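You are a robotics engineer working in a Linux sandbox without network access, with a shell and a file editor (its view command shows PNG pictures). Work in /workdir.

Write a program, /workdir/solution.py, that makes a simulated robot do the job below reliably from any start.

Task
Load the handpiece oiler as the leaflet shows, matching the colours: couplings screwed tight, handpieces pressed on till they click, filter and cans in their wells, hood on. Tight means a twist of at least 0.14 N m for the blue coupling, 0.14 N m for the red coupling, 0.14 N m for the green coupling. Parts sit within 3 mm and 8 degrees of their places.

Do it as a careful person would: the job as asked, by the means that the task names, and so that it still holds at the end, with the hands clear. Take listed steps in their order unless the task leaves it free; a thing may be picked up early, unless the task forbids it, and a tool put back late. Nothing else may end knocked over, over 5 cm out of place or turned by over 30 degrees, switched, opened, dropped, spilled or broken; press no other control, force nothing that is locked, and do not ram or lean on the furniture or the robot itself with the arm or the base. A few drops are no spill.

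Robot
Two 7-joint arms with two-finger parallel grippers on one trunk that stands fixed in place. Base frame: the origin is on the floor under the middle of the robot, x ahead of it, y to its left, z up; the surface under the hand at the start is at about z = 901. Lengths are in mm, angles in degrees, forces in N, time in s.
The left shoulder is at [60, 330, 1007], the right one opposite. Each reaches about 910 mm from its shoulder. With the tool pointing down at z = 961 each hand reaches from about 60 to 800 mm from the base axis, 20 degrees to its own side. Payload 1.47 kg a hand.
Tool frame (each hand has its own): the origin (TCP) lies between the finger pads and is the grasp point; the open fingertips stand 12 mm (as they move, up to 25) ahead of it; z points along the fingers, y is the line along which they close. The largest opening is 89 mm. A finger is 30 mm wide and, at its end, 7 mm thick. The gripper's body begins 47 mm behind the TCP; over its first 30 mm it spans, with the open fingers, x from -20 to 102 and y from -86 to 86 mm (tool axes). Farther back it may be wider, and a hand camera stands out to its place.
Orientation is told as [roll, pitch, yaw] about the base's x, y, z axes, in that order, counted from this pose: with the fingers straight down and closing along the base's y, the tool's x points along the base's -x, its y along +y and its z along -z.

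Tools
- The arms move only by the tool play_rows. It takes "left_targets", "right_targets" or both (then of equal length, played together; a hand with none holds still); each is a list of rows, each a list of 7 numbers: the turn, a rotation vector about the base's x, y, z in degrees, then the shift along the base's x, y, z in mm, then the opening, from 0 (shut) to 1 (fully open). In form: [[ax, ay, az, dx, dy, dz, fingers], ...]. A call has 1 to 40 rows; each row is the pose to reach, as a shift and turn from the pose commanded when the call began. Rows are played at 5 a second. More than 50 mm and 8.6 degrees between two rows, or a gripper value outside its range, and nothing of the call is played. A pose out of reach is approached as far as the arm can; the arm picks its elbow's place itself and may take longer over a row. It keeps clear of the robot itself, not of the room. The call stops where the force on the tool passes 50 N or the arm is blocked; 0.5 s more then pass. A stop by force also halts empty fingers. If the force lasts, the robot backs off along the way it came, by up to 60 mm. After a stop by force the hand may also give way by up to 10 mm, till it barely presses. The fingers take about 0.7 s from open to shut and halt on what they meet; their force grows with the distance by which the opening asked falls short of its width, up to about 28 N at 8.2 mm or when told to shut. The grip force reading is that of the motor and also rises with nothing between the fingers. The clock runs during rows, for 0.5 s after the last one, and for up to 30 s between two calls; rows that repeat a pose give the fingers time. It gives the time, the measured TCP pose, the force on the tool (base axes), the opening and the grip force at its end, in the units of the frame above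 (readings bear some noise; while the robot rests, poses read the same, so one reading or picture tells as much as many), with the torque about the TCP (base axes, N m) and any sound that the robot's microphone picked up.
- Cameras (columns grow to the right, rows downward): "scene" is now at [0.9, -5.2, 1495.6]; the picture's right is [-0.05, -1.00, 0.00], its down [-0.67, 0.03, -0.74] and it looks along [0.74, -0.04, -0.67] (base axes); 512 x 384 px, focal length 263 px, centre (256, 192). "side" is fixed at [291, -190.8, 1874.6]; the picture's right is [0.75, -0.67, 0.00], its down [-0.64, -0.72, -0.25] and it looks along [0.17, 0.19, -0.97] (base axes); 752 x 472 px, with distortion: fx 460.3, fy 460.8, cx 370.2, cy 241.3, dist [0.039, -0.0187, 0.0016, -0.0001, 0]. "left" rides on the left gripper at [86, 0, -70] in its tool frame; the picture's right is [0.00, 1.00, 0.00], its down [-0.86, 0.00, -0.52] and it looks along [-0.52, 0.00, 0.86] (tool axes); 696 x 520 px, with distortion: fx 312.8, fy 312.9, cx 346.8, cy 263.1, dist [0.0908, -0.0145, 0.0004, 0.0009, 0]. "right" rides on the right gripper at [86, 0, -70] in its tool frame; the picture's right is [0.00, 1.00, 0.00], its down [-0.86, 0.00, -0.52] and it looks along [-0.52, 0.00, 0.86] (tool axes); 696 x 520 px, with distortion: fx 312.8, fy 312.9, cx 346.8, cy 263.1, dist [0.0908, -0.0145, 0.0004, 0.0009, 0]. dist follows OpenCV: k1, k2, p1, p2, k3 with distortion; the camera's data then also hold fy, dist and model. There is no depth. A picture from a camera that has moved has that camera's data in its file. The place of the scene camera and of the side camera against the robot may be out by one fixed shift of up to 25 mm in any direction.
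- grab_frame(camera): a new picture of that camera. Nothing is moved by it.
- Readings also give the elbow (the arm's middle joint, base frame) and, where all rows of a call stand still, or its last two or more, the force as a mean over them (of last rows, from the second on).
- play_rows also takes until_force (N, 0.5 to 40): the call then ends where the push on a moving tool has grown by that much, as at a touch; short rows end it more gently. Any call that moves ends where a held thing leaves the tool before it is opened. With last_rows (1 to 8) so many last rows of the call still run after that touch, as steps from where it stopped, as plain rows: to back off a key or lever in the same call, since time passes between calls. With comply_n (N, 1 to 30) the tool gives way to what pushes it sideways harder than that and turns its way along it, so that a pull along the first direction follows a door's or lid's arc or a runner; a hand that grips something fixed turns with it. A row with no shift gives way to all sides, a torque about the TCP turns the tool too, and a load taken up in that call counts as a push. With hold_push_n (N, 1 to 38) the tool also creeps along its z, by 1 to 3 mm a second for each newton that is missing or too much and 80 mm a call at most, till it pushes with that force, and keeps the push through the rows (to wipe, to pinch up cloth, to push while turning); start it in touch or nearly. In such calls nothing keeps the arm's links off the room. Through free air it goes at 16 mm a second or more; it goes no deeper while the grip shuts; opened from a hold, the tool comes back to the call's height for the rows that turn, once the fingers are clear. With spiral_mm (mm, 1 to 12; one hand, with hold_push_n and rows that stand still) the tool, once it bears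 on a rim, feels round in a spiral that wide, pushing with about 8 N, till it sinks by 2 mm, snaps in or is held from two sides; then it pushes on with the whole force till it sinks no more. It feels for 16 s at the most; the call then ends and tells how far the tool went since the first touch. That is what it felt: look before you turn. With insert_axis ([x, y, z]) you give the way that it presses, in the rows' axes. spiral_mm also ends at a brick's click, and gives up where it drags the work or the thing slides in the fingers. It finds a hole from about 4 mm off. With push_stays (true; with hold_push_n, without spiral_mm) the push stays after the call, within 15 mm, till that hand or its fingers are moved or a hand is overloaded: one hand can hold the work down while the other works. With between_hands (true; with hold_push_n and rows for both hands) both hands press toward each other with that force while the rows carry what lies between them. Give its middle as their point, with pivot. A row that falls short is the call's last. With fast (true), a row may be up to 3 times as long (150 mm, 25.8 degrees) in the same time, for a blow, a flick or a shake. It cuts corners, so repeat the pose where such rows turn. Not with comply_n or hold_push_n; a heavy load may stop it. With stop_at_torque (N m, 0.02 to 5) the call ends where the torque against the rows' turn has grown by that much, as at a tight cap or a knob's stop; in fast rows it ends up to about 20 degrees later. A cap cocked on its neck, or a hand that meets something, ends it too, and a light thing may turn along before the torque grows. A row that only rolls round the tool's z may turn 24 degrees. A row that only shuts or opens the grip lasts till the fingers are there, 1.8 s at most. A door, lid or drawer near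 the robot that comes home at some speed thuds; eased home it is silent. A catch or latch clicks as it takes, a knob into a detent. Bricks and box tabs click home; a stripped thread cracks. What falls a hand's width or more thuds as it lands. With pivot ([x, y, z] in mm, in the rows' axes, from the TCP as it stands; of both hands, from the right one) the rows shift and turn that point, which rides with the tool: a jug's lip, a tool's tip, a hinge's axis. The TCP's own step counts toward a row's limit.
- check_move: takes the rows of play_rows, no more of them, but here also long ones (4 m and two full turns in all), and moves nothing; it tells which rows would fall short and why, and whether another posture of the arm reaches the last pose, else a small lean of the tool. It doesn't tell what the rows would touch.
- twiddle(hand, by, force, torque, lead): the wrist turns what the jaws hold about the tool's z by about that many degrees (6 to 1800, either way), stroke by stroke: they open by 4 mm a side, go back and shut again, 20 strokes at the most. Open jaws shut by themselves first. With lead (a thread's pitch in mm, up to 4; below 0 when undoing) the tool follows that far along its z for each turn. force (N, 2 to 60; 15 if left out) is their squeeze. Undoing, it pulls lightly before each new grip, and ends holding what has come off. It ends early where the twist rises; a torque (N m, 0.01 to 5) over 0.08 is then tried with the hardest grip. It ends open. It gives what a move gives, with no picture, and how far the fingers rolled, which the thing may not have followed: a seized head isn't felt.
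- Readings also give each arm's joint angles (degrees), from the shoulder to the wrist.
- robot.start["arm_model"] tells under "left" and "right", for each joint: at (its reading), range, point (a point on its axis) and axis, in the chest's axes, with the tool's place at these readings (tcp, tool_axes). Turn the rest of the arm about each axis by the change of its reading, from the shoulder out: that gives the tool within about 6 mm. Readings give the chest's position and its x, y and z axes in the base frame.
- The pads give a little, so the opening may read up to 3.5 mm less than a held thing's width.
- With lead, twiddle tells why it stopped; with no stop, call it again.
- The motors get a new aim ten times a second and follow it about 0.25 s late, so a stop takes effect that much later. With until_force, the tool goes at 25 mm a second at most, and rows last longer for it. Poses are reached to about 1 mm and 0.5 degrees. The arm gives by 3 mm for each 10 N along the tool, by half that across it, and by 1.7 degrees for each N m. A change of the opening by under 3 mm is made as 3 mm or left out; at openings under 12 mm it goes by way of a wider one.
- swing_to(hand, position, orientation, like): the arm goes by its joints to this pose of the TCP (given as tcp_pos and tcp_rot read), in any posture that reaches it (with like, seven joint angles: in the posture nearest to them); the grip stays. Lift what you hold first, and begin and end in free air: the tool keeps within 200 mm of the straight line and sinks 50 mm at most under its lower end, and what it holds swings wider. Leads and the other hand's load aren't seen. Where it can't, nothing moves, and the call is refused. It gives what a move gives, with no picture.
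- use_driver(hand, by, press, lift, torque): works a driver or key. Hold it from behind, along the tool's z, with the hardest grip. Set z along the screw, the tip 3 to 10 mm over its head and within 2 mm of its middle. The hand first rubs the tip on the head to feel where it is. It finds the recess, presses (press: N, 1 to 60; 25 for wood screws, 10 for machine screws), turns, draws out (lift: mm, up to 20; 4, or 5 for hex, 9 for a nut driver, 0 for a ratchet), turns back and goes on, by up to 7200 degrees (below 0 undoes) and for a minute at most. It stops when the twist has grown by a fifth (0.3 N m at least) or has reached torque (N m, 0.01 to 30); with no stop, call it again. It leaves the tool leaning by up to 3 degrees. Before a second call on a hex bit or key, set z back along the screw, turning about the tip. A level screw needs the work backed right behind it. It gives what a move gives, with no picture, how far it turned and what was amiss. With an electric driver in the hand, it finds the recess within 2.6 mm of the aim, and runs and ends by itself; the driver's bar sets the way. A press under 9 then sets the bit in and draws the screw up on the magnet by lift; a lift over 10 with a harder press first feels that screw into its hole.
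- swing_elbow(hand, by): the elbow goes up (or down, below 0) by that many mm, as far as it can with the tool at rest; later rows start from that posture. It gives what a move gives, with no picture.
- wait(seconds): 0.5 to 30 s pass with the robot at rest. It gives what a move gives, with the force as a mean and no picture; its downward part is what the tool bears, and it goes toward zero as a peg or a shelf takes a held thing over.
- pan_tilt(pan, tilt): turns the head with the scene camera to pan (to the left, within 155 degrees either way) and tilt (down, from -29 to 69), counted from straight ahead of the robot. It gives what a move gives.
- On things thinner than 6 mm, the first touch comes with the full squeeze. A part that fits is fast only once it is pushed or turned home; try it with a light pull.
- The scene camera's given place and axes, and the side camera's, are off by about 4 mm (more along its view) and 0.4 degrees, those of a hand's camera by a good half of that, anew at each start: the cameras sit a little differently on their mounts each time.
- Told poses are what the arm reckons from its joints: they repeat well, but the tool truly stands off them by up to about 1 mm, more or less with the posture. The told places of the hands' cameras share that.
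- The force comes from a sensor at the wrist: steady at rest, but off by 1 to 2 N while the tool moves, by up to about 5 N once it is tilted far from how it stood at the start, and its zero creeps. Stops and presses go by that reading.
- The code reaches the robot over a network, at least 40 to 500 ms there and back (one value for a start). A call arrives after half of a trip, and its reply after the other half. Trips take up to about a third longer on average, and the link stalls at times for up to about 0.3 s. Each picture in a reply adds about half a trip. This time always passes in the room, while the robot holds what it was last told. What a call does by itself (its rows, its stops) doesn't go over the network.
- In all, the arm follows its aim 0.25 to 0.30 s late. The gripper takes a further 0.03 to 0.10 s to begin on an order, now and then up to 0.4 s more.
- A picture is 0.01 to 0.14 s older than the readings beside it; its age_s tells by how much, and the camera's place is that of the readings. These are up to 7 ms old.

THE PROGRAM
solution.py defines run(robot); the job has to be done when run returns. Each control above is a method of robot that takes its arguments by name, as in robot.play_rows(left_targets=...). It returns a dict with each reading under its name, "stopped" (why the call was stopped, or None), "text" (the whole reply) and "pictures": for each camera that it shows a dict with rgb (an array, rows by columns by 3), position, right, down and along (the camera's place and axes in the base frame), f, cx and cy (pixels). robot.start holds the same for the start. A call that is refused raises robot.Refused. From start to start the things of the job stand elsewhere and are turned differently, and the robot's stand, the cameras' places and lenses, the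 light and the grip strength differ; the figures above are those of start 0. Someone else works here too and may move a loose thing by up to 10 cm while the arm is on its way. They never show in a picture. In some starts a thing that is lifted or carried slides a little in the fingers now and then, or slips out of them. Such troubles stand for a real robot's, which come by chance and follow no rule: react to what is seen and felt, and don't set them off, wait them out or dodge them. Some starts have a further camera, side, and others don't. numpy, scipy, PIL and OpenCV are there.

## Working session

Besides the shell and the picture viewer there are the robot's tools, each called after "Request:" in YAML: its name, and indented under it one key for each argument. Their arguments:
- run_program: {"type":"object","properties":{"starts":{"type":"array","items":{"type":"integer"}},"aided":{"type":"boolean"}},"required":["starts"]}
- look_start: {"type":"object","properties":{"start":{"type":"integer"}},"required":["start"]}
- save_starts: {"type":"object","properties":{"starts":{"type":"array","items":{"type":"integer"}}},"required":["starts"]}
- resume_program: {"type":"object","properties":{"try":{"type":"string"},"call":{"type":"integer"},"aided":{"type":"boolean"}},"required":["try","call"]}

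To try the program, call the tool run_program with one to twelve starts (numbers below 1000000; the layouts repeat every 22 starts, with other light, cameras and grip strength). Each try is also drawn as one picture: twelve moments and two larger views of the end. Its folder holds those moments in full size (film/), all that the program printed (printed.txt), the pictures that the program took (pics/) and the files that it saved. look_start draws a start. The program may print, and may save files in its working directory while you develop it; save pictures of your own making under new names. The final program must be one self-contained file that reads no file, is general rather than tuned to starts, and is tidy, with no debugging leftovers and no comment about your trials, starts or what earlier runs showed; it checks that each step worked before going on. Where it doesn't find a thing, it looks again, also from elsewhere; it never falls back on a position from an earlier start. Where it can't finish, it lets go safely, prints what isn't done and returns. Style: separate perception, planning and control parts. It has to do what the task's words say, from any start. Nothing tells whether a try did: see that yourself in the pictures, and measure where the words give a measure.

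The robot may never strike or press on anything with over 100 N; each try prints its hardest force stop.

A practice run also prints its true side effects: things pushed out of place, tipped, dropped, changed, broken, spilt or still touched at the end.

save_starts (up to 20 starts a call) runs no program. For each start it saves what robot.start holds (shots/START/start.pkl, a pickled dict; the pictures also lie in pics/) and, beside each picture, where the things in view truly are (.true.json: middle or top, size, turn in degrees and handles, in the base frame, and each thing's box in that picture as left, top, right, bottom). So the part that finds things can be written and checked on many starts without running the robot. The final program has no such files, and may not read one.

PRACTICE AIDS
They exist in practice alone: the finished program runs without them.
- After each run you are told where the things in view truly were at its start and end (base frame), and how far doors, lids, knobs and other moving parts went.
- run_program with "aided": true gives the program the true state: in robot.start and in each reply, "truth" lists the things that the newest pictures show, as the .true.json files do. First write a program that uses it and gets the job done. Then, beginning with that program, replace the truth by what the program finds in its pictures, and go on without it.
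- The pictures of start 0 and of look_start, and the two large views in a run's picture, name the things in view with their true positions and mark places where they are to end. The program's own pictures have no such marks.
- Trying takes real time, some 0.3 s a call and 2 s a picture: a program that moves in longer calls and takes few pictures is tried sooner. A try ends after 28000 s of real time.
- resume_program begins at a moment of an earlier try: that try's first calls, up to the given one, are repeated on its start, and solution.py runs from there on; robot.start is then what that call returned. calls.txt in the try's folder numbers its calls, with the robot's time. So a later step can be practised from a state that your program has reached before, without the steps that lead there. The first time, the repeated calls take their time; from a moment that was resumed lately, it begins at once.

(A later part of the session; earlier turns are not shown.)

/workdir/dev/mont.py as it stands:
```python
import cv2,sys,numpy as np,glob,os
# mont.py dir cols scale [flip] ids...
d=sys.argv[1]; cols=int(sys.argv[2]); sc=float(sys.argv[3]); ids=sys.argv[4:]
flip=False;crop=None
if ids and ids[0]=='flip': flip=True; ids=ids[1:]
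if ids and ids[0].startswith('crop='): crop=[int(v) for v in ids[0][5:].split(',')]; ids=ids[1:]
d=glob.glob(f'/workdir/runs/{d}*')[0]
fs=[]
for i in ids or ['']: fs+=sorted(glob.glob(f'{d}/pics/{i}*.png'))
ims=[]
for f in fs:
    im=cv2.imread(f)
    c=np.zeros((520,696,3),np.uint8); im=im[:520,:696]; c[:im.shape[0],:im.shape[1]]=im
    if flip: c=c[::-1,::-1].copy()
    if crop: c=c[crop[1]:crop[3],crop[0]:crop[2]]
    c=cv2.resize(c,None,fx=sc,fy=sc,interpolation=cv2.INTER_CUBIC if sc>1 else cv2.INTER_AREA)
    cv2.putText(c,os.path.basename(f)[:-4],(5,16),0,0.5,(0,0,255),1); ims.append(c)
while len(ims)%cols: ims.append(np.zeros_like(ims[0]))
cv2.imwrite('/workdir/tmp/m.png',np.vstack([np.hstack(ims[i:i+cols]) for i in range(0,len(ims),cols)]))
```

View /workdir/tmp/m.png

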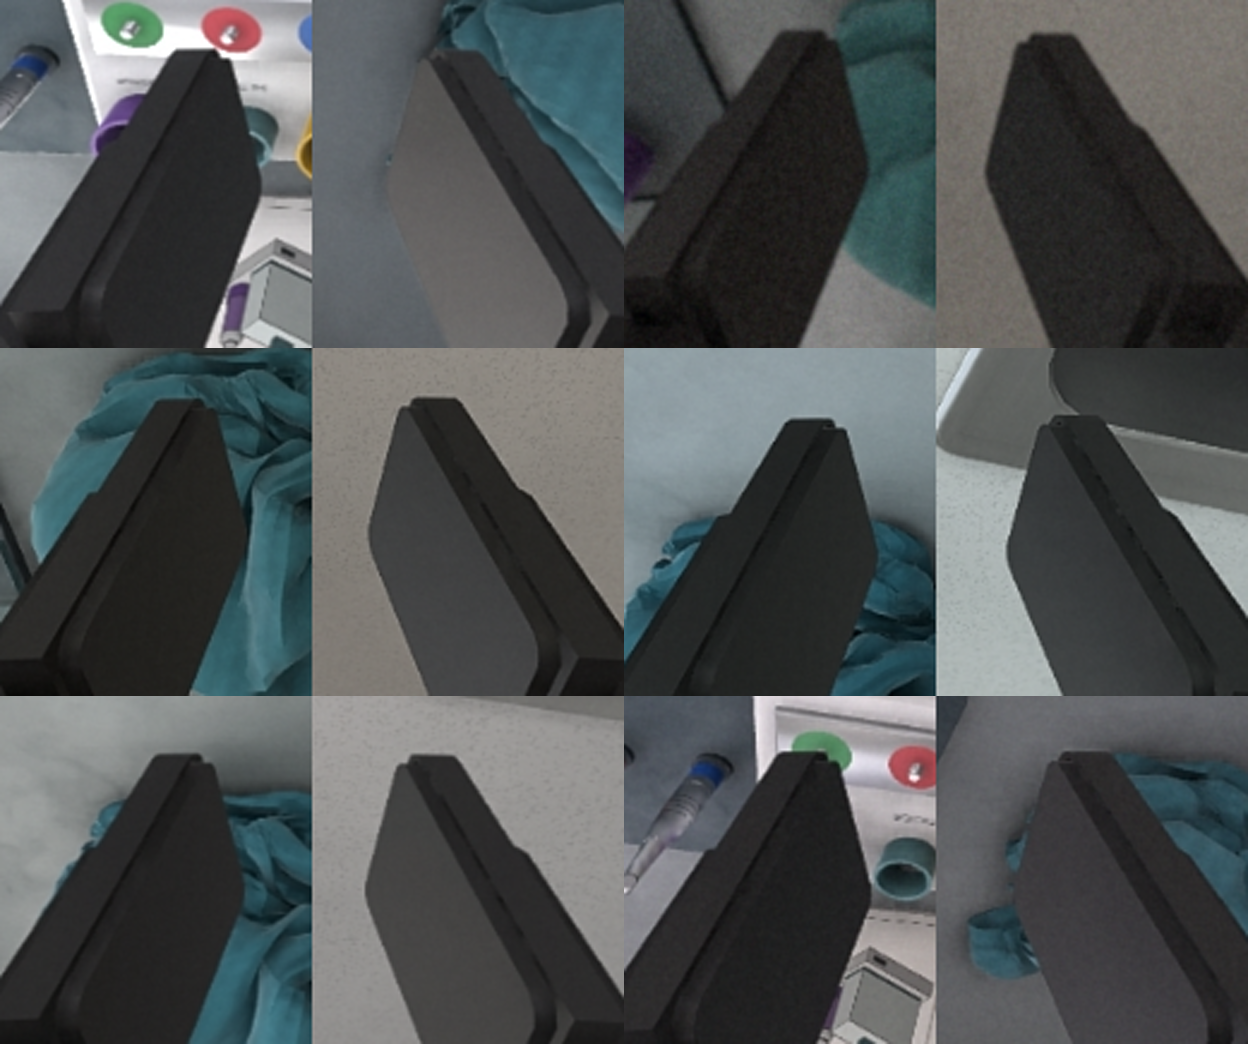

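```bash
cd /workdir; mkdir -p src; cat > src/a_geom.py <<'E'
"""Loads the handpiece oiler: couplings, handpieces, filter, cans and hood, in the leaflet's order.

Lengths are in mm, angles in degrees, and poses are in the robot's base frame unless named otherwise.
"""
import itertools
from dataclasses import dataclass, field, replace

import cv2
import numpy as np
from scipy import ndimage
from scipy.optimize import least_squares
from scipy.spatial.transform import Rotation

# ======================================================================================
# Geometry
# ======================================================================================

X, Y, UP = np.eye(3)


def unit(v):
    v = np.asarray(v, float)
    return v / np.maximum(np.linalg.norm(v, axis=-1, keepdims=True), 1e-12)


def norm(v):
    return float(np.linalg.norm(v))


def level(v):
    """The horizontal part of a vector."""
    return np.array([v[0], v[1], 0.0])


def heading(degrees):
    return np.array([np.cos(np.radians(degrees)), np.sin(np.radians(degrees)), 0.0])


def azimuth(v):
    return float(np.degrees(np.arctan2(v[1], v[0])))


def wrap(degrees, period=360.0):
    return (degrees + period / 2) % period - period / 2


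def angle_between(a, b):
    return float(np.degrees(np.arccos(np.clip(unit(a) @ unit(b), -1, 1))))


def turn(rotvec):
    """Rotation matrix of a rotation vector given in degrees."""
    return Rotation.from_rotvec(np.asarray(rotvec, float), degrees=True).as_matrix()


def turn_of(matrix):
    return Rotation.from_matrix(matrix).as_rotvec(degrees=True)


def turn_onto(a, b):
    """The least rotation that takes direction a to direction b."""
    across = np.cross(a, b)
    if norm(across) < 1e-9:
        across = axes_along(a)[:, 0]
    return turn(unit(across) * angle_between(a, b))


def axes_along(z, x=None):
    """Right-handed axes with the given z, and x as near to the hint as it can be."""
    z = unit(z)
    if x is None or norm(np.cross(z, x)) < 1e-6:
        x = X if abs(z[0]) < 0.8 else Y
    y = unit(np.cross(z, x))
    return np.column_stack([np.cross(y, z), y, z])


class Pose:
    """A rigid frame: origin p and axes as the columns of R."""

    def __init__(self, p=(0, 0, 0), R=np.eye(3)):
        self.p = np.array(p, float)
        self.R = np.array(R, float)

    def __matmul__(self, other):
        return Pose(self.p + self.R @ other.p, self.R @ other.R)

    def inv(self):
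        return Pose(-self.R.T @ self.p, self.R.T)

    def at(self, points):
        return np.asarray(points, float) @ self.R.T + self.p

    def local(self, points):
        return (np.asarray(points, float) - self.p) @ self.R

    def shifted(self, by):
        return Pose(self.p + by, self.R)

    def turned(self, rotvec, about=None):
        about = self.p if about is None else about
        R = turn(rotvec)
        return Pose(about + R @ (self.p - about), R @ self.R)

    def towards(self, other, share):
        return Pose(self.p + share * (other.p - self.p), turn(share * turn_of(other.R @ self.R.T)) @ self.R)

    def angle_to(self, other):
        return norm(turn_of(other.R @ self.R.T))

    @property
    def x(self):
        return self.R[:, 0]

    @property
    def y(self):
        return self.R[:, 1]

    @property
    def z(self):
        return self.R[:, 2]


TOOL_AT_ZERO = np.diag([-1.0, 1.0, -1.0])


def tool_axes(roll_pitch_yaw):
    return Rotation.from_euler("xyz", roll_pitch_yaw, degrees=True).as_matrix() @ TOOL_AT_ZERO


def tool_angles(R):
    return Rotation.from_matrix(R @ TOOL_AT_ZERO).as_euler("xyz", degrees=True)


def tool_down(camera_side, lean=0.0):
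    """Tool axes with the camera toward an azimuth; a positive lean swings the fingers toward that side."""
    x = heading(camera_side)
    R = axes_along(-UP, x)
    return turn(R[:, 1] * lean) @ R


E
cat > src/p_kin.py <<'E'
class Arm:
    """Kinematics of one arm, from the model that the robot tells."""

    REACH_WEIGHT = 250.0

    def __init__(self, model, chest):
        self.zero = np.array(model["at"], float)
        self.low, self.high = np.array(model["range"], float).T
        self.points = chest.at(model["point"])
        self.axes = unit(np.array(model["axis"], float) @ chest.R.T)
        x, _, z = np.array(model["tool_axes"], float) @ chest.R.T
        self.tool = Pose(chest.at(model["tcp"]), axes_along(z, x))
        self.shoulder = self.points[0]
        self.skew = np.array([np.cross(np.eye(3), a) for a in self.axes])
        self.skew2 = self.skew @ self.skew

    def forward(self, q):
        """For postures (n, 7): the joints' points and axes, and the tool's place and axes."""
        angles = np.radians(np.atleast_2d(q) - self.zero)
        n = len(angles)
        turns = (np.eye(3) + np.sin(angles)[..., None, None] * self.skew
                 + (1 - np.cos(angles))[..., None, None] * self.skew2)
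        R, t = np.tile(np.eye(3), (n, 1, 1)), np.zeros((n, 3))
        points, axes = np.empty((n, 7, 3)), np.empty((n, 7, 3))
        for i in range(7):
            points[:, i] = R @ self.points[i] + t
            axes[:, i] = R @ self.axes[i]
            R = R @ turns[:, i]
            t = points[:, i] - R @ self.points[i]
        return points, axes, R @ self.tool.p + t, R @ self.tool.R

    def pose(self, q):
        _, _, p, R = self.forward(q)
        return Pose(p[0], R[0])

    def _linearised(self, q, goal_p, goal_R):
        points, axes, p, R = self.forward(q)
        J = np.concatenate([np.cross(axes, p[:, None] - points) / self.REACH_WEIGHT, axes], 2).transpose(0, 2, 1)
        twist = Rotation.from_matrix(goal_R @ R.transpose(0, 2, 1)).as_rotvec()
        return J, np.concatenate([(goal_p - p) / self.REACH_WEIGHT, twist], 1)

    def track(self, q, goal_p, goal_R, steps=6, elbow_up=0.0):
        """Postures that reach the goals with the least joint travel from q, and how easy each is.

        The ease is below 0 where a goal is missed, and grows with the distance from limits and singular postures.
        """
        q = np.array(q, float)
        for step in range(steps):
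            J, error = self._linearised(q, goal_p, goal_R)
            error *= np.minimum(1, 0.45 / np.maximum(np.linalg.norm(error, axis=1, keepdims=True), 1e-9))
            wish = np.zeros_like(q)
            if step < steps - 4:
                wish[:, 2] = -elbow_up * np.radians(q[:, 2])
            gram = J @ J.transpose(0, 2, 1) + 2e-3 * np.eye(6)
            rest = error[..., None] - J @ wish[..., None]
            q += np.degrees(wish + (J.transpose(0, 2, 1) @ np.linalg.solve(gram, rest))[..., 0])
        return q, self.ease(q, goal_p, goal_R)

    def ease(self, q, goal_p, goal_R):
        J, error = self._linearised(q, goal_p, goal_R)
        agility = np.sqrt(np.maximum(np.linalg.eigvalsh(J @ J.transpose(0, 2, 1))[:, 0], 0))
        room = np.minimum(q - self.low, self.high - q).min(1)
        ease = np.minimum((agility - 0.09) / 0.15, (room - 6) / 25)
        return np.where(np.linalg.norm(error, axis=1) < 0.006, np.minimum(ease, 1), -1.0)

    def solve(self, goal_p, goal_R):
        """Elbow-up postures for the goals, and their ease."""
        goal_p, goal_R = np.atleast_2d(goal_p), np.reshape(goal_R, (-1, 3, 3))
        wrist = goal_p - 247 * goal_R[:, :, 2] - self.shoulder
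        q = np.tile([0.0, 10.0, 0.0, 80.0, 0.0, 90.0, 0.0], (len(goal_p), 1))
        q[:, 0] = np.sign(self.axes[0, 2]) * np.degrees(np.arctan2(wrist[:, 1], wrist[:, 0]))
        _, axes, _, R = self.forward(q)
        rest = Rotation.from_matrix(goal_R @ R.transpose(0, 2, 1)).as_quat()
        q[:, 6] = wrap(np.degrees(2 * np.arctan2((rest[:, :3] * axes[:, 6]).sum(1), rest[:, 3])))
        q, _ = self.track(q, goal_p, goal_R, steps=16, elbow_up=0.5)
        q[:, 6] = wrap(q[:, 6])
        return q, self.ease(q, goal_p, goal_R)


E
cat src/a_geom.py src/p_kin.py > tmp/k.py; cat >> tmp/k.py <<'E'
import pickle,time
np.set_printoptions(precision=1,suppress=True,linewidth=150)
for s in (0,13):
  d=pickle.load(open(f'shots/{s}/start.pkl','rb'))
  chest=Pose(d['chest position'],np.array(d['chest axes']).T)
  for h in('left','right'):
    A=Arm(d['arm_model'][h],chest)
    P=A.pose(d[h+'_joint angles']); print(P.p,tool_angles(P.R))
    P=A.pose([0,10,0,80,0,90,0]); print('nom',P.p,tool_angles(P.R))
A=Arm(d['arm_model']['right'],chest)
P=A.pose([-123.5, -74.9, 60.8, 88.3, 78.9, 109.8, 152.4]);print(P.p,tool_angles(P.R),'622.3, -308.1, 1059.3] [0.0, -9.9, -10.2]')
q=np.array([d['right_joint angles']])
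for t in np.linspace(0,1,20):
    q,e=A.track(q,(np.array([273.4,-669.1,1201.4])*(1-t)+t*np.array([400,-300,1200]))[None],tool_axes([0,0,0])[None])
print(q,'[-34.7, -24.2, 27.1, 98.1, 11.0, 103.6, 173.0]')
for p,a,l in [([600,-100,980],0,0),([700,-100,1060],0,0),([700,-100,1060],20,25),([350,-100,930],90,70),([350,-100,930],45,70),([400,-300,930],0,70),([400,-300,930],60,70),([400,0,930],60,90),([400,-300,930],180,25),([400,-300,930],170,-25),([500,-200,1250],0,31)]:
    q,e=A.solve(p,tool_down(a,l)); print(p,a,l,q,e*100, A.forward(q)[0][0,[3,4,6]].ravel())
t=time.time();A.solve(np.tile([600,-100,980],(500,1)),np.tile(tool_down(0,20),(500,1,1)));print(time.time()-t)
E
python3 tmp/k.py
```

```text
[ 377.4  107.2 1217.9] [-0. -0.  0.]
nom [ 581.1  330.1 1117.1] [ -0.   0. 180.]
[ 347.1 -181.3 1213.2] [-0.  0. -0.]
nom [ 581.1 -329.8 1117.1] [  -0.    0. -180.]
[ 413.5  519.  1151.2] [ 0. -0.  0.]
nom [ 581.1  329.9 1117.1] [  0.  -0. 180.]
[ 273.2 -669.1 1201.4] [0. 0. 0.]
nom [ 581.1 -330.1 1117.3] [   0.    0. -180.]
[ 622.3 -308.4 1059.8] [ -0.1 -10.  -10.2] 622.3, -308.1, 1059.3] [0.0, -9.9, -10.2]
[[-35.  -24.4  27.2  98.3  11.2 103.4 172.7]] [-34.7, -24.2, 27.1, 98.1, 11.0, 103.6, 173.0]
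[600, -100, 980] 0 0 [[23.1 22.6  0.  85.1  0.  72.2 23.1]] [100.] [ 208.3 -266.9 1257.3  530.1 -129.7 1226.8  600.   -99.9 1129.8]
[700, -100, 1060] 0 0 [[ 19.8  52.9  -0.1  24.1   0.1 102.7  19.8]] [-100.] [ 309.7 -240.3 1142.   607.2 -133.3 1294.9  679.2 -107.4 1198.3]
[700, -100, 1060] 20 25 [[19.7 21.4  0.  82.8  0.1 50.8 -0.3]] [100.] [ 206.7 -277.4 1260.7  537.2 -158.8 1251.6  640.5 -121.6 1195.8]
[350, -100, 930] 90 70 [[   5.1  -13.7   -0.7  158.1   81.4   71.2 -142.2]] [67.5] [  41.7 -332.3 1304.1  303.3 -311.3 1070.8  349.9 -240.8  981.3]
[350, -100, 930] 45 70 [[ 40.7   6.5 -15.4 181.1 -19.5 -77.5  -0.9]] [-24.4] [ 132.3 -286.2 1292.5  166.8 -281.5  943.   250.4 -199.5  981.3]
[400, -300, 930] 0 70 [[  7.3   5.2  10.  186.4  16.8 -81.3   2.6]] [-45.4] [ 136.4 -311.  1294.1  142.2 -303.4  943.1  259.2 -299.9  981.3]
[400, -300, 930] 60 70 [[ -33.1  -15.9   -0.6  160.    75.    75.9 -142.8]] [60.] [  34.8 -314.1 1303.2  254.6 -459.9 1071.4  329.6 -421.9  981.3]
[400, 0, 930] 60 90 [[ 123.5 -116.7 -103.8  164.    -1.4  -50.5 -118.9]] [-26.7] [ 244.1 -515.4  864.4  218.9 -180.4  966.7  325.  -129.7  930. ]
[400, -300, 930] 180 25 [[   3.9   -1.5    0.   123.5    1.7   83.  -176.7]] [-30.7] [ 104.7 -327.  1301.3  435.5 -304.5 1185.7  463.3 -300.1 1065.8]
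[400, -300, 930] 170 -25 [[   7.2  -40.4    0.4  166.5  -13.9   30.7 -151.8]] [34.2] [ -88.6 -348.5 1264.3  231.2 -306.8 1125.3  337.6 -289.1 1065.7]
[500, -200, 1250] 0 31 [[ 21.8 -20.9  -0.1 102.7 -11.8  69.5  23. ]] [100.] [   8.4 -350.8 1299.5  313.  -229.6 1425.5  422.9 -199.9 1378.4]
0.03207564353942871
```

```bash
cd /workdir; cat > dev/base1.py <<'E'
import pickle
np.set_printoptions(precision=1,suppress=True,linewidth=170)
CAM=np.array([86.,0,-70]); ALONG=np.array([-0.518,0,0.8554])
class B:
    def __init__(s,robot):
        s.r=robot; s.last=d=robot.start; s.open={'left':1,'right':1}
        chest=Pose(d['chest position'],np.array(d['chest axes']).T)
        s.arm={h:Arm(d['arm_model'][h],chest) for h in('left','right')}
        s.T={}; s.log=[]; s.upd(d)
    def upd(s,r):
        for t in r.get('truth') or []:
            if 'size' in t: s.T[t['name']]=t
    def pose(s,h): return Pose(s.last[h+'_tcp_pos'],tool_axes(s.last[h+'_tcp_rot']))
    def say(s,h,what):
        l=s.last; print('%.1f'%l['time'],h[0],what,'at',l[h+'_tcp_pos'],l[h+'_tcp_rot'],'F',l[h+'_force'],l[h+'_wrist_torque'],'gap',l[h+'_finger_gap'],l[h+'_gripper_force'],l['stopped'] or '',{k:v for k,v in l.items() if not k.startswith(('left','right','chest','head','time','text','stopped','truth','pictures'))} or '')
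    def move(s,h,P,step=40,ang=8,o=None,hold=0,**k):
        C=s.pose(h)
        if o is not None: s.open[h]=o
        d=P.p-C.p; rv=turn_of(P.R@C.R.T)
        n=max(1,int(np.ceil(max(norm(d)/step,norm(rv)/ang))))
        rows=[list(rv*i/n)+list(d*i/n)+[s.open[h]] for i in range(1,n+1)]
        return s.rows(h,rows+[rows[-1]]*hold,**k)
    def rows(s,h,rows,**k):
        s.last=s.r.play_rows(**{h+'_targets':[[float(v) for v in r] for r in rows]},**k); s.say(h,'rows'); return s.last
    def swing(s,h,P):
        q,e=s.arm[h].solve(P.p,P.R)
        if e[0]<0: print('no ik',h,P.p); return False
        try: s.last=s.r.swing_to(hand=h,position=P.p.tolist(),orientation=tool_angles(P.R).tolist(),like=q[0].tolist())
        except s.r.Refused as x: print('refused',x); return False
        C=s.pose(h)
        print('%.1f'%s.last['time'],h,'swing err',C.p-P.p,'%.2f'%C.angle_to(P),np.array(s.last[h+'_joint angles'])-q[0],s.last['stopped'] or '')
        return True
    def grab(s,h,tag=''):
        r=s.r.grab_frame(camera=h); s.upd(r)
        s.log.append(dict(tag=tag,cam=h,truth=dict(s.T),last={k:v for k,v in s.last.items() if k not in('pictures','text','truth')}))
        pickle.dump(s.log,open('log.pkl','wb'))
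        return r
    def look(s,target,dist,az,lean,tag,hands=('left','right'),minz=0):
        R=tool_down(az,lean)
        while True:
            P=Pose(np.array(target)-R@ALONG*dist-R@CAM,R)
            if P.p[2]>=minz: break
            dist+=5
        h=max(hands,key=lambda h:s.arm[h].solve(P.p,P.R)[1][0]-norm(P.p-s.arm[h].shoulder)/1000)
        if s.swing(h,P): s.grab(h,tag)
        return h
def park(sg): return Pose([300,sg*520,1200],tool_down(sg*35,10))
E
cat src/a_geom.py src/p_kin.py dev/base1.py > solution.py; cat >> solution.py <<'E'
def run(robot):
    b=B(robot)
    for h,sg in(('left',1),('right',-1)): b.swing(h,park(sg))
    b.last=robot.pan_tilt(pan=0,tilt=45); b.grab('scene','scene')
    for h,sg in(('left',1),('right',-1)):
        for x,y in((400,330),(400,70),(540,70),(540,330)):
            b.swing(h,Pose([x,sg*y,1190],tool_down(0,28))); b.grab(h,'survey')
        b.swing(h,park(sg))
    T=b.T; print(list(T))
    hp=T['red-ringed handpiece']; yaw=hp['yaw']+90; F=Pose([0,0,0],turn(UP*yaw)); F.p=np.array(hp['centre'])-F.R@[36,-206,0]; F.p[2]=hp['foot_top_z'][0]-4
    z=F.p[2]
    for h,sg in(('left',1),('right',-1)):
        b.swing(h,Pose([450,sg*150,1190],tool_down(0,28)))
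        for az,lean in((0,31),(0,52),(-sg*60,50),(-sg*10,10)):
            b.look(F.at([-10,0,40]),210,yaw+az,lean,'oiler',[h],z+170)
        for n in T.copy():
            t=T[n]
            if n.startswith(('handp','leaf')) or n.startswith(('blue-','green-')): continue
            if (('coupling' in n or 'ringed' in n)) != (h=='right'): continue
            c=np.array(t['centre']); a=azimuth(c-b.arm[h].shoulder)
            if 'hood' in n: c[2]=t['foot_top_z'][1]
            for az,lean in ((0,52),(-sg*35,45)) if n.endswith(('hood','piece')) or c[0]>680 else ((0,15),(0,48)):
                b.look(c,170,a+az,lean,n,[h],z+(195 if h=='left' else 160))
        b.swing(h,Pose([450,sg*150,1190],tool_down(0,28)))
        if h=='right' and 'leaflet' in T:
            L=T['leaflet']; print(L)
        b.swing(h,park(sg))
E
```

```text
(no output)
```

Request:
run_program:
  starts: [0]
  aided: true

```text
start 0: the program ran to its end; ended at 114 s after 76 calls; force stops 0; side effects: none; picture: runs/005_start0/film.png
truly, at the start (base frame, mm): oil can middle [602.0, 87.0, 963.0], turned -95.0 degrees; cleaner can middle [447.0, 62.0, 955.0], turned 175.0 degrees; mist filter middle [515.0, 195.0, 935.0], turned -177.0 degrees; splash hood middle [700.0, 134.0, 978.0], turned -95.0 degrees; blue coupling middle [438.0, -26.0, 913.0], turned -79.0 degrees; blue-ringed handpiece middle [626.0, -210.0, 958.0], turned -120.0 degrees; red coupling middle [438.0, -249.0, 918.0], turned 139.0 degrees; red-ringed handpiece middle [622.0, -269.0, 958.0], turned -95.0 degrees; green coupling middle [456.0, -328.0, 921.0], turned 170.0 degrees; green-ringed handpiece middle [617.0, -329.0, 958.0], turned -70.0 degrees; handpiece oiler middle [603.0, -65.0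, 938.0], turned -95.0 degrees; handpiece board middle [598.0, -65.0, 916.0], turned -95.0 degrees
truly, at the end (base frame, mm): oil can middle [602.0, 87.0, 963.0], turned -95.0 degrees; cleaner can middle [447.0, 62.0, 955.0], turned 175.0 degrees; mist filter middle [515.0, 195.0, 935.0], turned -177.0 degrees; splash hood middle [700.0, 134.0, 978.0], turned -95.0 degrees; blue coupling middle [438.0, -26.0, 913.0], turned -79.0 degrees; blue-ringed handpiece middle [626.0, -210.0, 958.0], turned -120.0 degrees; red coupling middle [438.0, -249.0, 918.0], turned 139.0 degrees; red-ringed handpiece middle [622.0, -269.0, 958.0], turned -95.0 degrees; green coupling middle [456.0, -328.0, 921.0], turned 170.0 degrees; green-ringed handpiece middle [617.0, -329.0, 958.0], turned -70.0 degrees; folded scrub top middle [586.0, -545.0, 930.0]; folded scrub top middle [580.0, -539.0, 911.0]; rumpled scrub top middle [628.0, 416.0, 945.0], its own corners (two of the hem, then the upper outer ends) [[629.0, 322.0, 905.0], [610.0, 428.0, 903.0], [750.0, 325.0, 913.0], [563.0, 352.0, 902.0]], the middle of its top edge [669.0, 523.0, 906.0], 12% lying open
0.8 -0.1  0.5 -0.  -0.2] 
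38.1 left swing err [ 0.3 -0.7  0.1] 0.33 [-4.2  0.3  4.9 -0.6 -1.2  0.9  0.5] 
40.1 left swing err [-0.6  0.3  0.2] 0.10 [-4.9 -0.1  4.8  0.1  0.2  0.1 -0.1] 
44.7 left swing err [-0.2 -0.   0.2] 0.22 [ 13.1  -0.1 -12.9   0.   -0.8  -0.3   0.7] 
48.0 left swing err [ 0.2 -0.1 -0.1] 0.31 [ 0.  -0.3  0.   0.4 -0.2 -0.3  0.2] 
50.1 left swing err [-0.6  0.2  0.3] 0.31 [ 0.1 -0.2 -0.3  0.2  0.4 -0.1 -0.2] 
52.7 left swing err [-0.1  0.6  0.4] 0.20 [ 0.  -0.1 -0.1 -0.1  0.1  0.2  0.1] 
55.0 left swing err [-0.4 -0.1 -0.1] 0.08 [-1.3 -0.2  1.1  0.2  0.4 -0.1 -0.4] 
57.4 left swing err [0.6 0.4 0.2] 0.08 [-1.   0.   0.8 -0.   1.8  0.1 -1.4] 
59.7 left swing err [ 0.6  0.8 -0.1] 0.29 [ 0.3  0.  -0.5  0.   0.3 -0.1 -0.3] 
62.1 left swing err [-0.7  0.5 -0.2] 0.17 [-0.  -0.2 -0.1  0.1 -0.1  0.  -0.1] 
64.5 left swing err [0.6 0.3 0.3] 0.37 [-0.1  0.1  0.1 -0.4  0.1  0.5 -0.4] 
67.2 left swing err [0.  0.1 0.6] 0.15 [ 5.4  0.1 -6.  -0.2  0.9  0.7 -0.5] 
70.8 left swing err [0.1 0.5 0.6] 0.23 [-1.2  0.   0.9 -0.2  0.5  0.2 -0.7] 
73.9 left swing err [ 0.9 -0.7  0.1] 0.16 [ 1.5  0.2 -0.7 -0.2 -0.7  0.1  0.7] 
77.1 right swing err [-0.2 -0.5  0.7] 0.20 [-1.1  0.2  0.9 -0.2  0.5  0.2 -0.5] 
78.6 right swing err [ 0.1 -0.4  1. ] 0.42 [-2.4  0.2  2.4 -0.5  0.2  0.7 -0.2] 
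80.6 right swing err [ 0.2 -0.7  0.1] 0.28 [ 0.1  0.1 -0.2 -0.   0.1  0.2 -0.3] 
85.2 right swing err [-0.1 -0.3  0.3] 0.10 [ 1.8 -0.1 -1.5  0.1 -0.6 -0.4  0.5] 
89.3 right swing err [0.3 0.2 0.1] 0.35 [-1.7  0.1  2.  -0.1 -0.4 -0.   0.1] 
91.5 right swing err [-0.6 -0.3 -0. ] 0.21 [-1.6 -0.2  1.5  0.2  0.4 -0.2 -0.1] 
93.8 right swing err [-0.  -0.4 -0.2] 0.30 [-0.8 -0.1  0.9  0.3  1.7 -0.5 -1.2] 
96.0 right swing err [ 0.6 -0.4 -0.7] 0.20 [-0.1  0.1  0.  -0.1  0.1 -0.  -0. ] 
98.4 right swing err [-0.5 -0.2 -0.5] 0.39 [-0.1  0.1  0.3 -0.2  0.1  0.2  0.2] 
100.7 right swing err [ 0.5 -0.1 -0.3] 0.17 [ 0.4  0.1 -0.6 -0.  -1.3 -0.2  0.8] 
103.6 right swing err [-0.1  0.1 -0.1] 0.20 [-0.   0.1 -0.1 -0.1 -0.2  0.1  0. ] 
106.5 right swing err [-0.4 -0.2 -0.3] 0.11 [ 0.2 -0.1 -0.2  0.1  0.  -0.1 -0. ] 
108.9 right swing err [-0.3 -0.1 -0.3] 0.43 [ 0.  -0.4  0.2  0.3 -0.2 -0.2  0.2] 
111.3 right swing err [-0.1  0.1 -0.1] 0.14 [-0.6 -0.   0.6  0.1  0.2 -0.1 -0.3] 
{'name': 'leaflet', 'centre': [865.0, -25.0, 1031.0], 'size': [411.0, 188.0, 260.0], 'yaw': -95.0, 'tilt': 0, 'foot_top_z': [901.0, 1161.0]}
113.9 right swing err [-0.5 -0.4 -0.2] 0.35 [ 1.5 -0.2 -0.8  0.1 -0.8 -0.   0.5]
```

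```bash
cd /workdir; ls runs/005*; head -20 runs/005*/printed.txt; python3 dev/mont.py 005 6 0.42 00[1-9] 0[1-9]
```

```text
calls.txt
film
film.png
log.pkl
pics
printed.txt
solution.py
3.6 left swing err [ 0.   0.  -0.2] 0.00 [ 1.7 -0.  -0.9  0.  -0.7 -0.   0.7] 
7.3 right swing err [0.1 0.2 0.6] 0.33 [ 1.4  0.  -0.6 -0.1 -0.8  0.1  0.9] 
10.7 left swing err [ 0.1 -0.1 -0.4] 0.32 [-0.1 -0.1  0.2  0.1 -0.1 -0.1  0.1] 
13.8 left swing err [0.  0.7 0.4] 0.20 [-0.4  0.1  0.1 -0.2  0.3  0.3 -0.3] 
16.4 left swing err [-0.5  0.3  0.7] 0.20 [ 0.4  0.1 -0.4 -0.2  0.1  0.4 -0.1] 
18.5 left swing err [-1.7 -0.1  0.2] 0.29 [-0.1 -0.4  0.   0.3  0.2 -0.1 -0.1] 
21.4 left swing err [1.  0.  0.4] 0.28 [ 1.7  0.1 -0.8 -0.1 -0.8 -0.1  0.6] 
23.1 right swing err [ 0.3  0.1 -0.1] 0.22 [-0.1  0.2  0.1 -0.1 -0.1  0.1  0.1] 
25.6 right swing err [ 0.1  0.7 -0.1] 0.14 [-1.7  0.1  1.2 -0.2  0.8 -0.1 -0.5] 
28.1 right swing err [-0.4 -0.3  0.3] 0.10 [ 1.5  0.1 -1.4 -0.2  0.   0.3 -0. ] 
30.3 right swing err [-1.3  0.1 -0.3] 0.41 [ 0.1 -0.2 -0.1  0.1  0.1  0.  -0.4] 
33.2 right swing err [0.5 0.3 0.2] 0.14 [ 1.6  0.  -0.8 -0.  -0.8 -0.   0.8] 
['oil can', 'cleaner can', 'mist filter', 'splash hood', 'blue coupling', 'blue-ringed handpiece', 'red coupling', 'red-ringed handpiece', 'green coupling', 'green-ringed handpiece', 'handpiece oiler', 'handpiece board', 'leaflet']
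36.4 left swing err [0.4 0.2 0. ] 0.29 [-1.2  0.   0.8 -0.1  0.5 -0.  -0.2] 
38.1 left swing err [ 0.3 -0.7  0.1] 0.33 [-4.2  0.3  4.9 -0.6 -1.2  0.9  0.5] 
40.1 left swing err [-0.6  0.3  0.2] 0.10 [-4.9 -0.1  4.8  0.1  0.2  0.1 -0.1] 
44.7 left swing err [-0.2 -0.   0.2] 0.22 [ 13.1  -0.1 -12.9   0.   -0.8  -0.3   0.7] 
48.0 left swing err [ 0.2 -0.1 -0.1] 0.31 [ 0.  -0.3  0.   0.4 -0.2 -0.3  0.2] 
50.1 left swing err [-0.6  0.2  0.3] 0.31 [ 0.1 -0.2 -0.3  0.2  0.4 -0.1 -0.2] 
52.7 left swing err [-0.1  0.6  0.4] 0.20 [ 0.  -0.1 -0.1 -0.1  0.1  0.2  0.1] 
```

View /workdir/tmp/m.png

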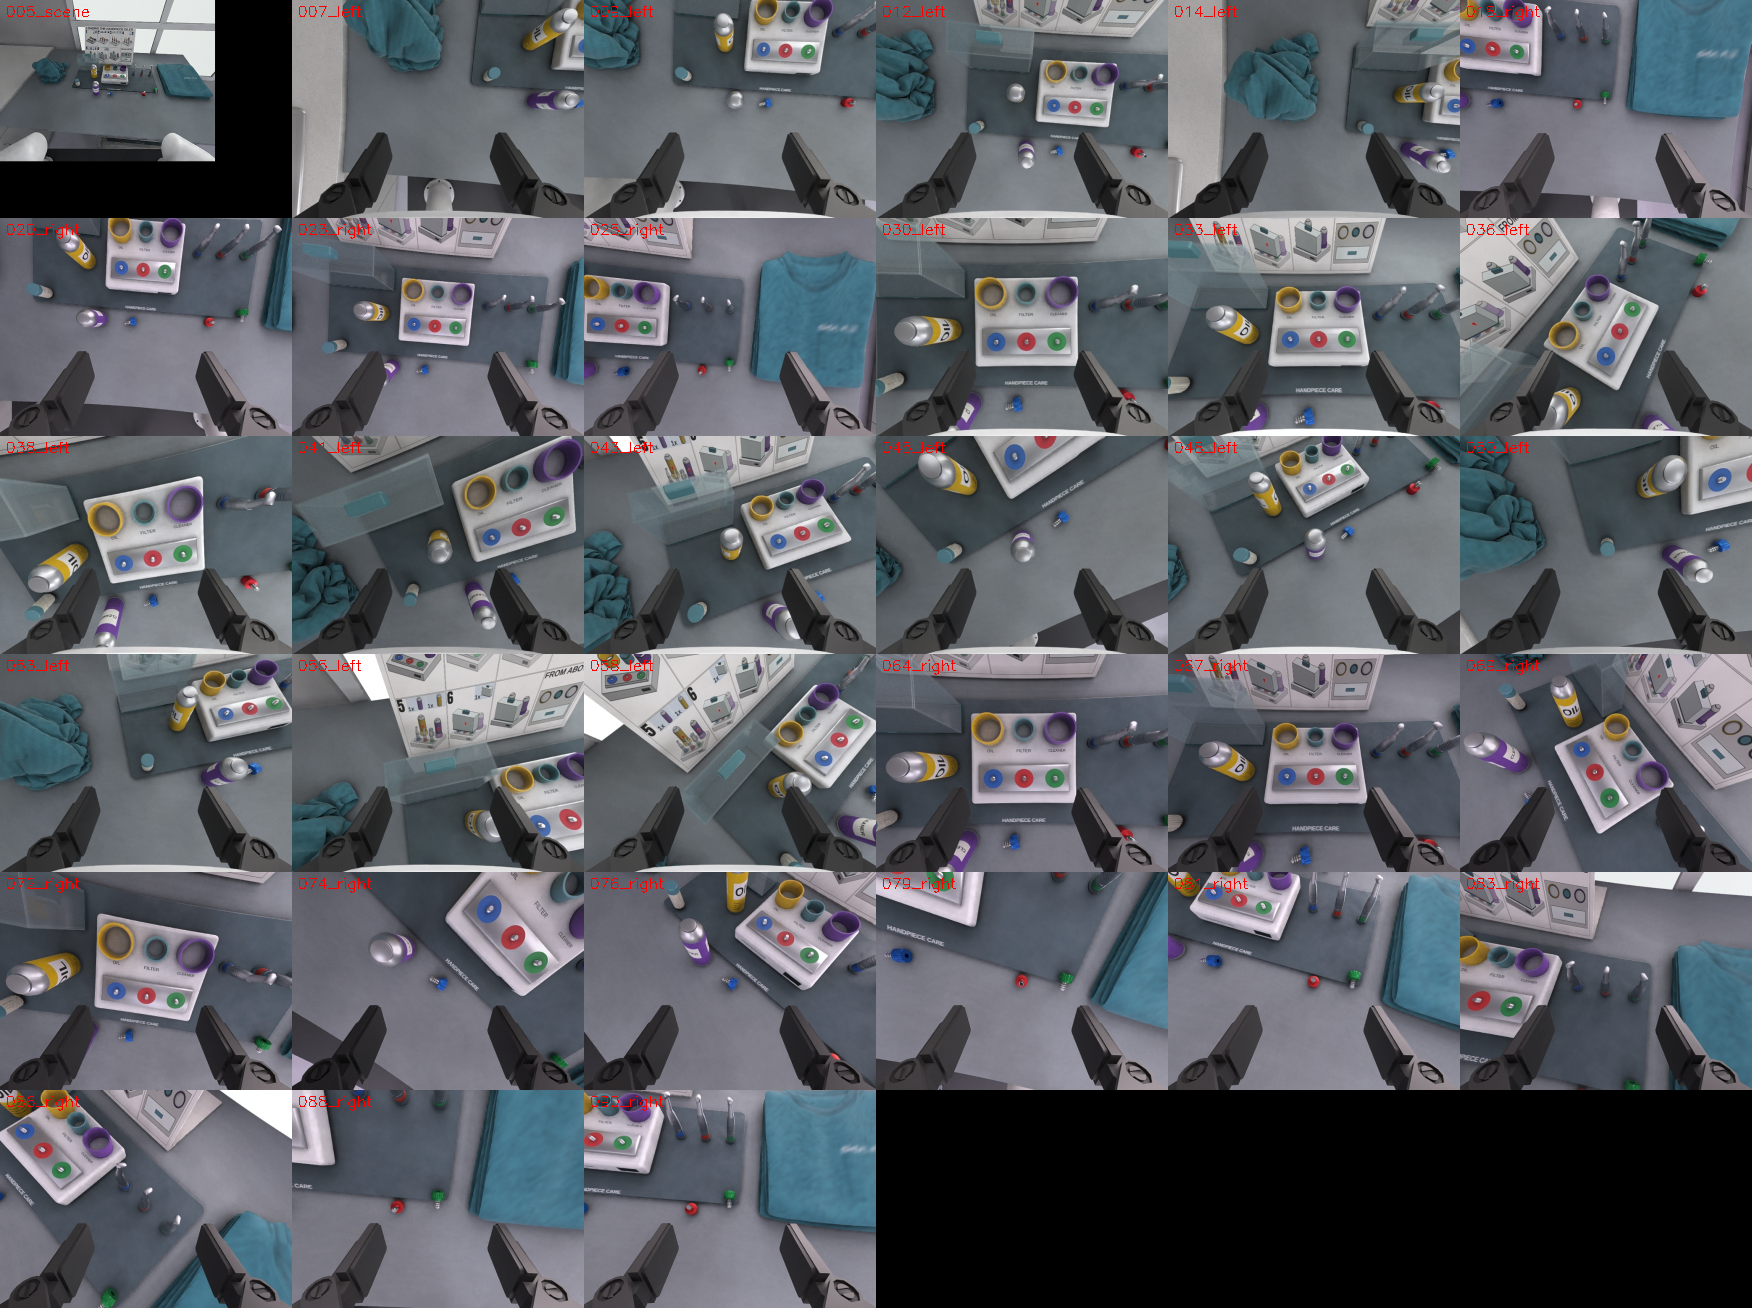

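```bash
cd /workdir; python3 - <<'E'
s=open('solution.py').read()
s=s.replace("L=T['leaflet']; print(L)","""L=T['leaflet']; print(L); G=Pose(L['centre'],turn(UP*(L['yaw']+90)))
            if L['centre'][0]<880:
                b.look(G.at([-5,-100,70]),150,L['yaw']+90,80,'leaflet',[h]); b.swing(h,Pose([450,sg*150,1190],tool_down(0,28)))""")
s=s.replace("import pickle\n","import pickle\n_p=print\ndef print(*a):\n    with open('log.txt','a') as f: _p(*a,file=f)\n")
open('solution.py','w').write(s)
s=open('dev/base1.py').read()
s=s.replace("import pickle\n","import pickle\n_p=print\ndef print(*a):\n    with open('log.txt','a') as f: _p(*a,file=f)\n")
open('dev/base1.py','w').write(s)
E
```

```text
(no output)
```

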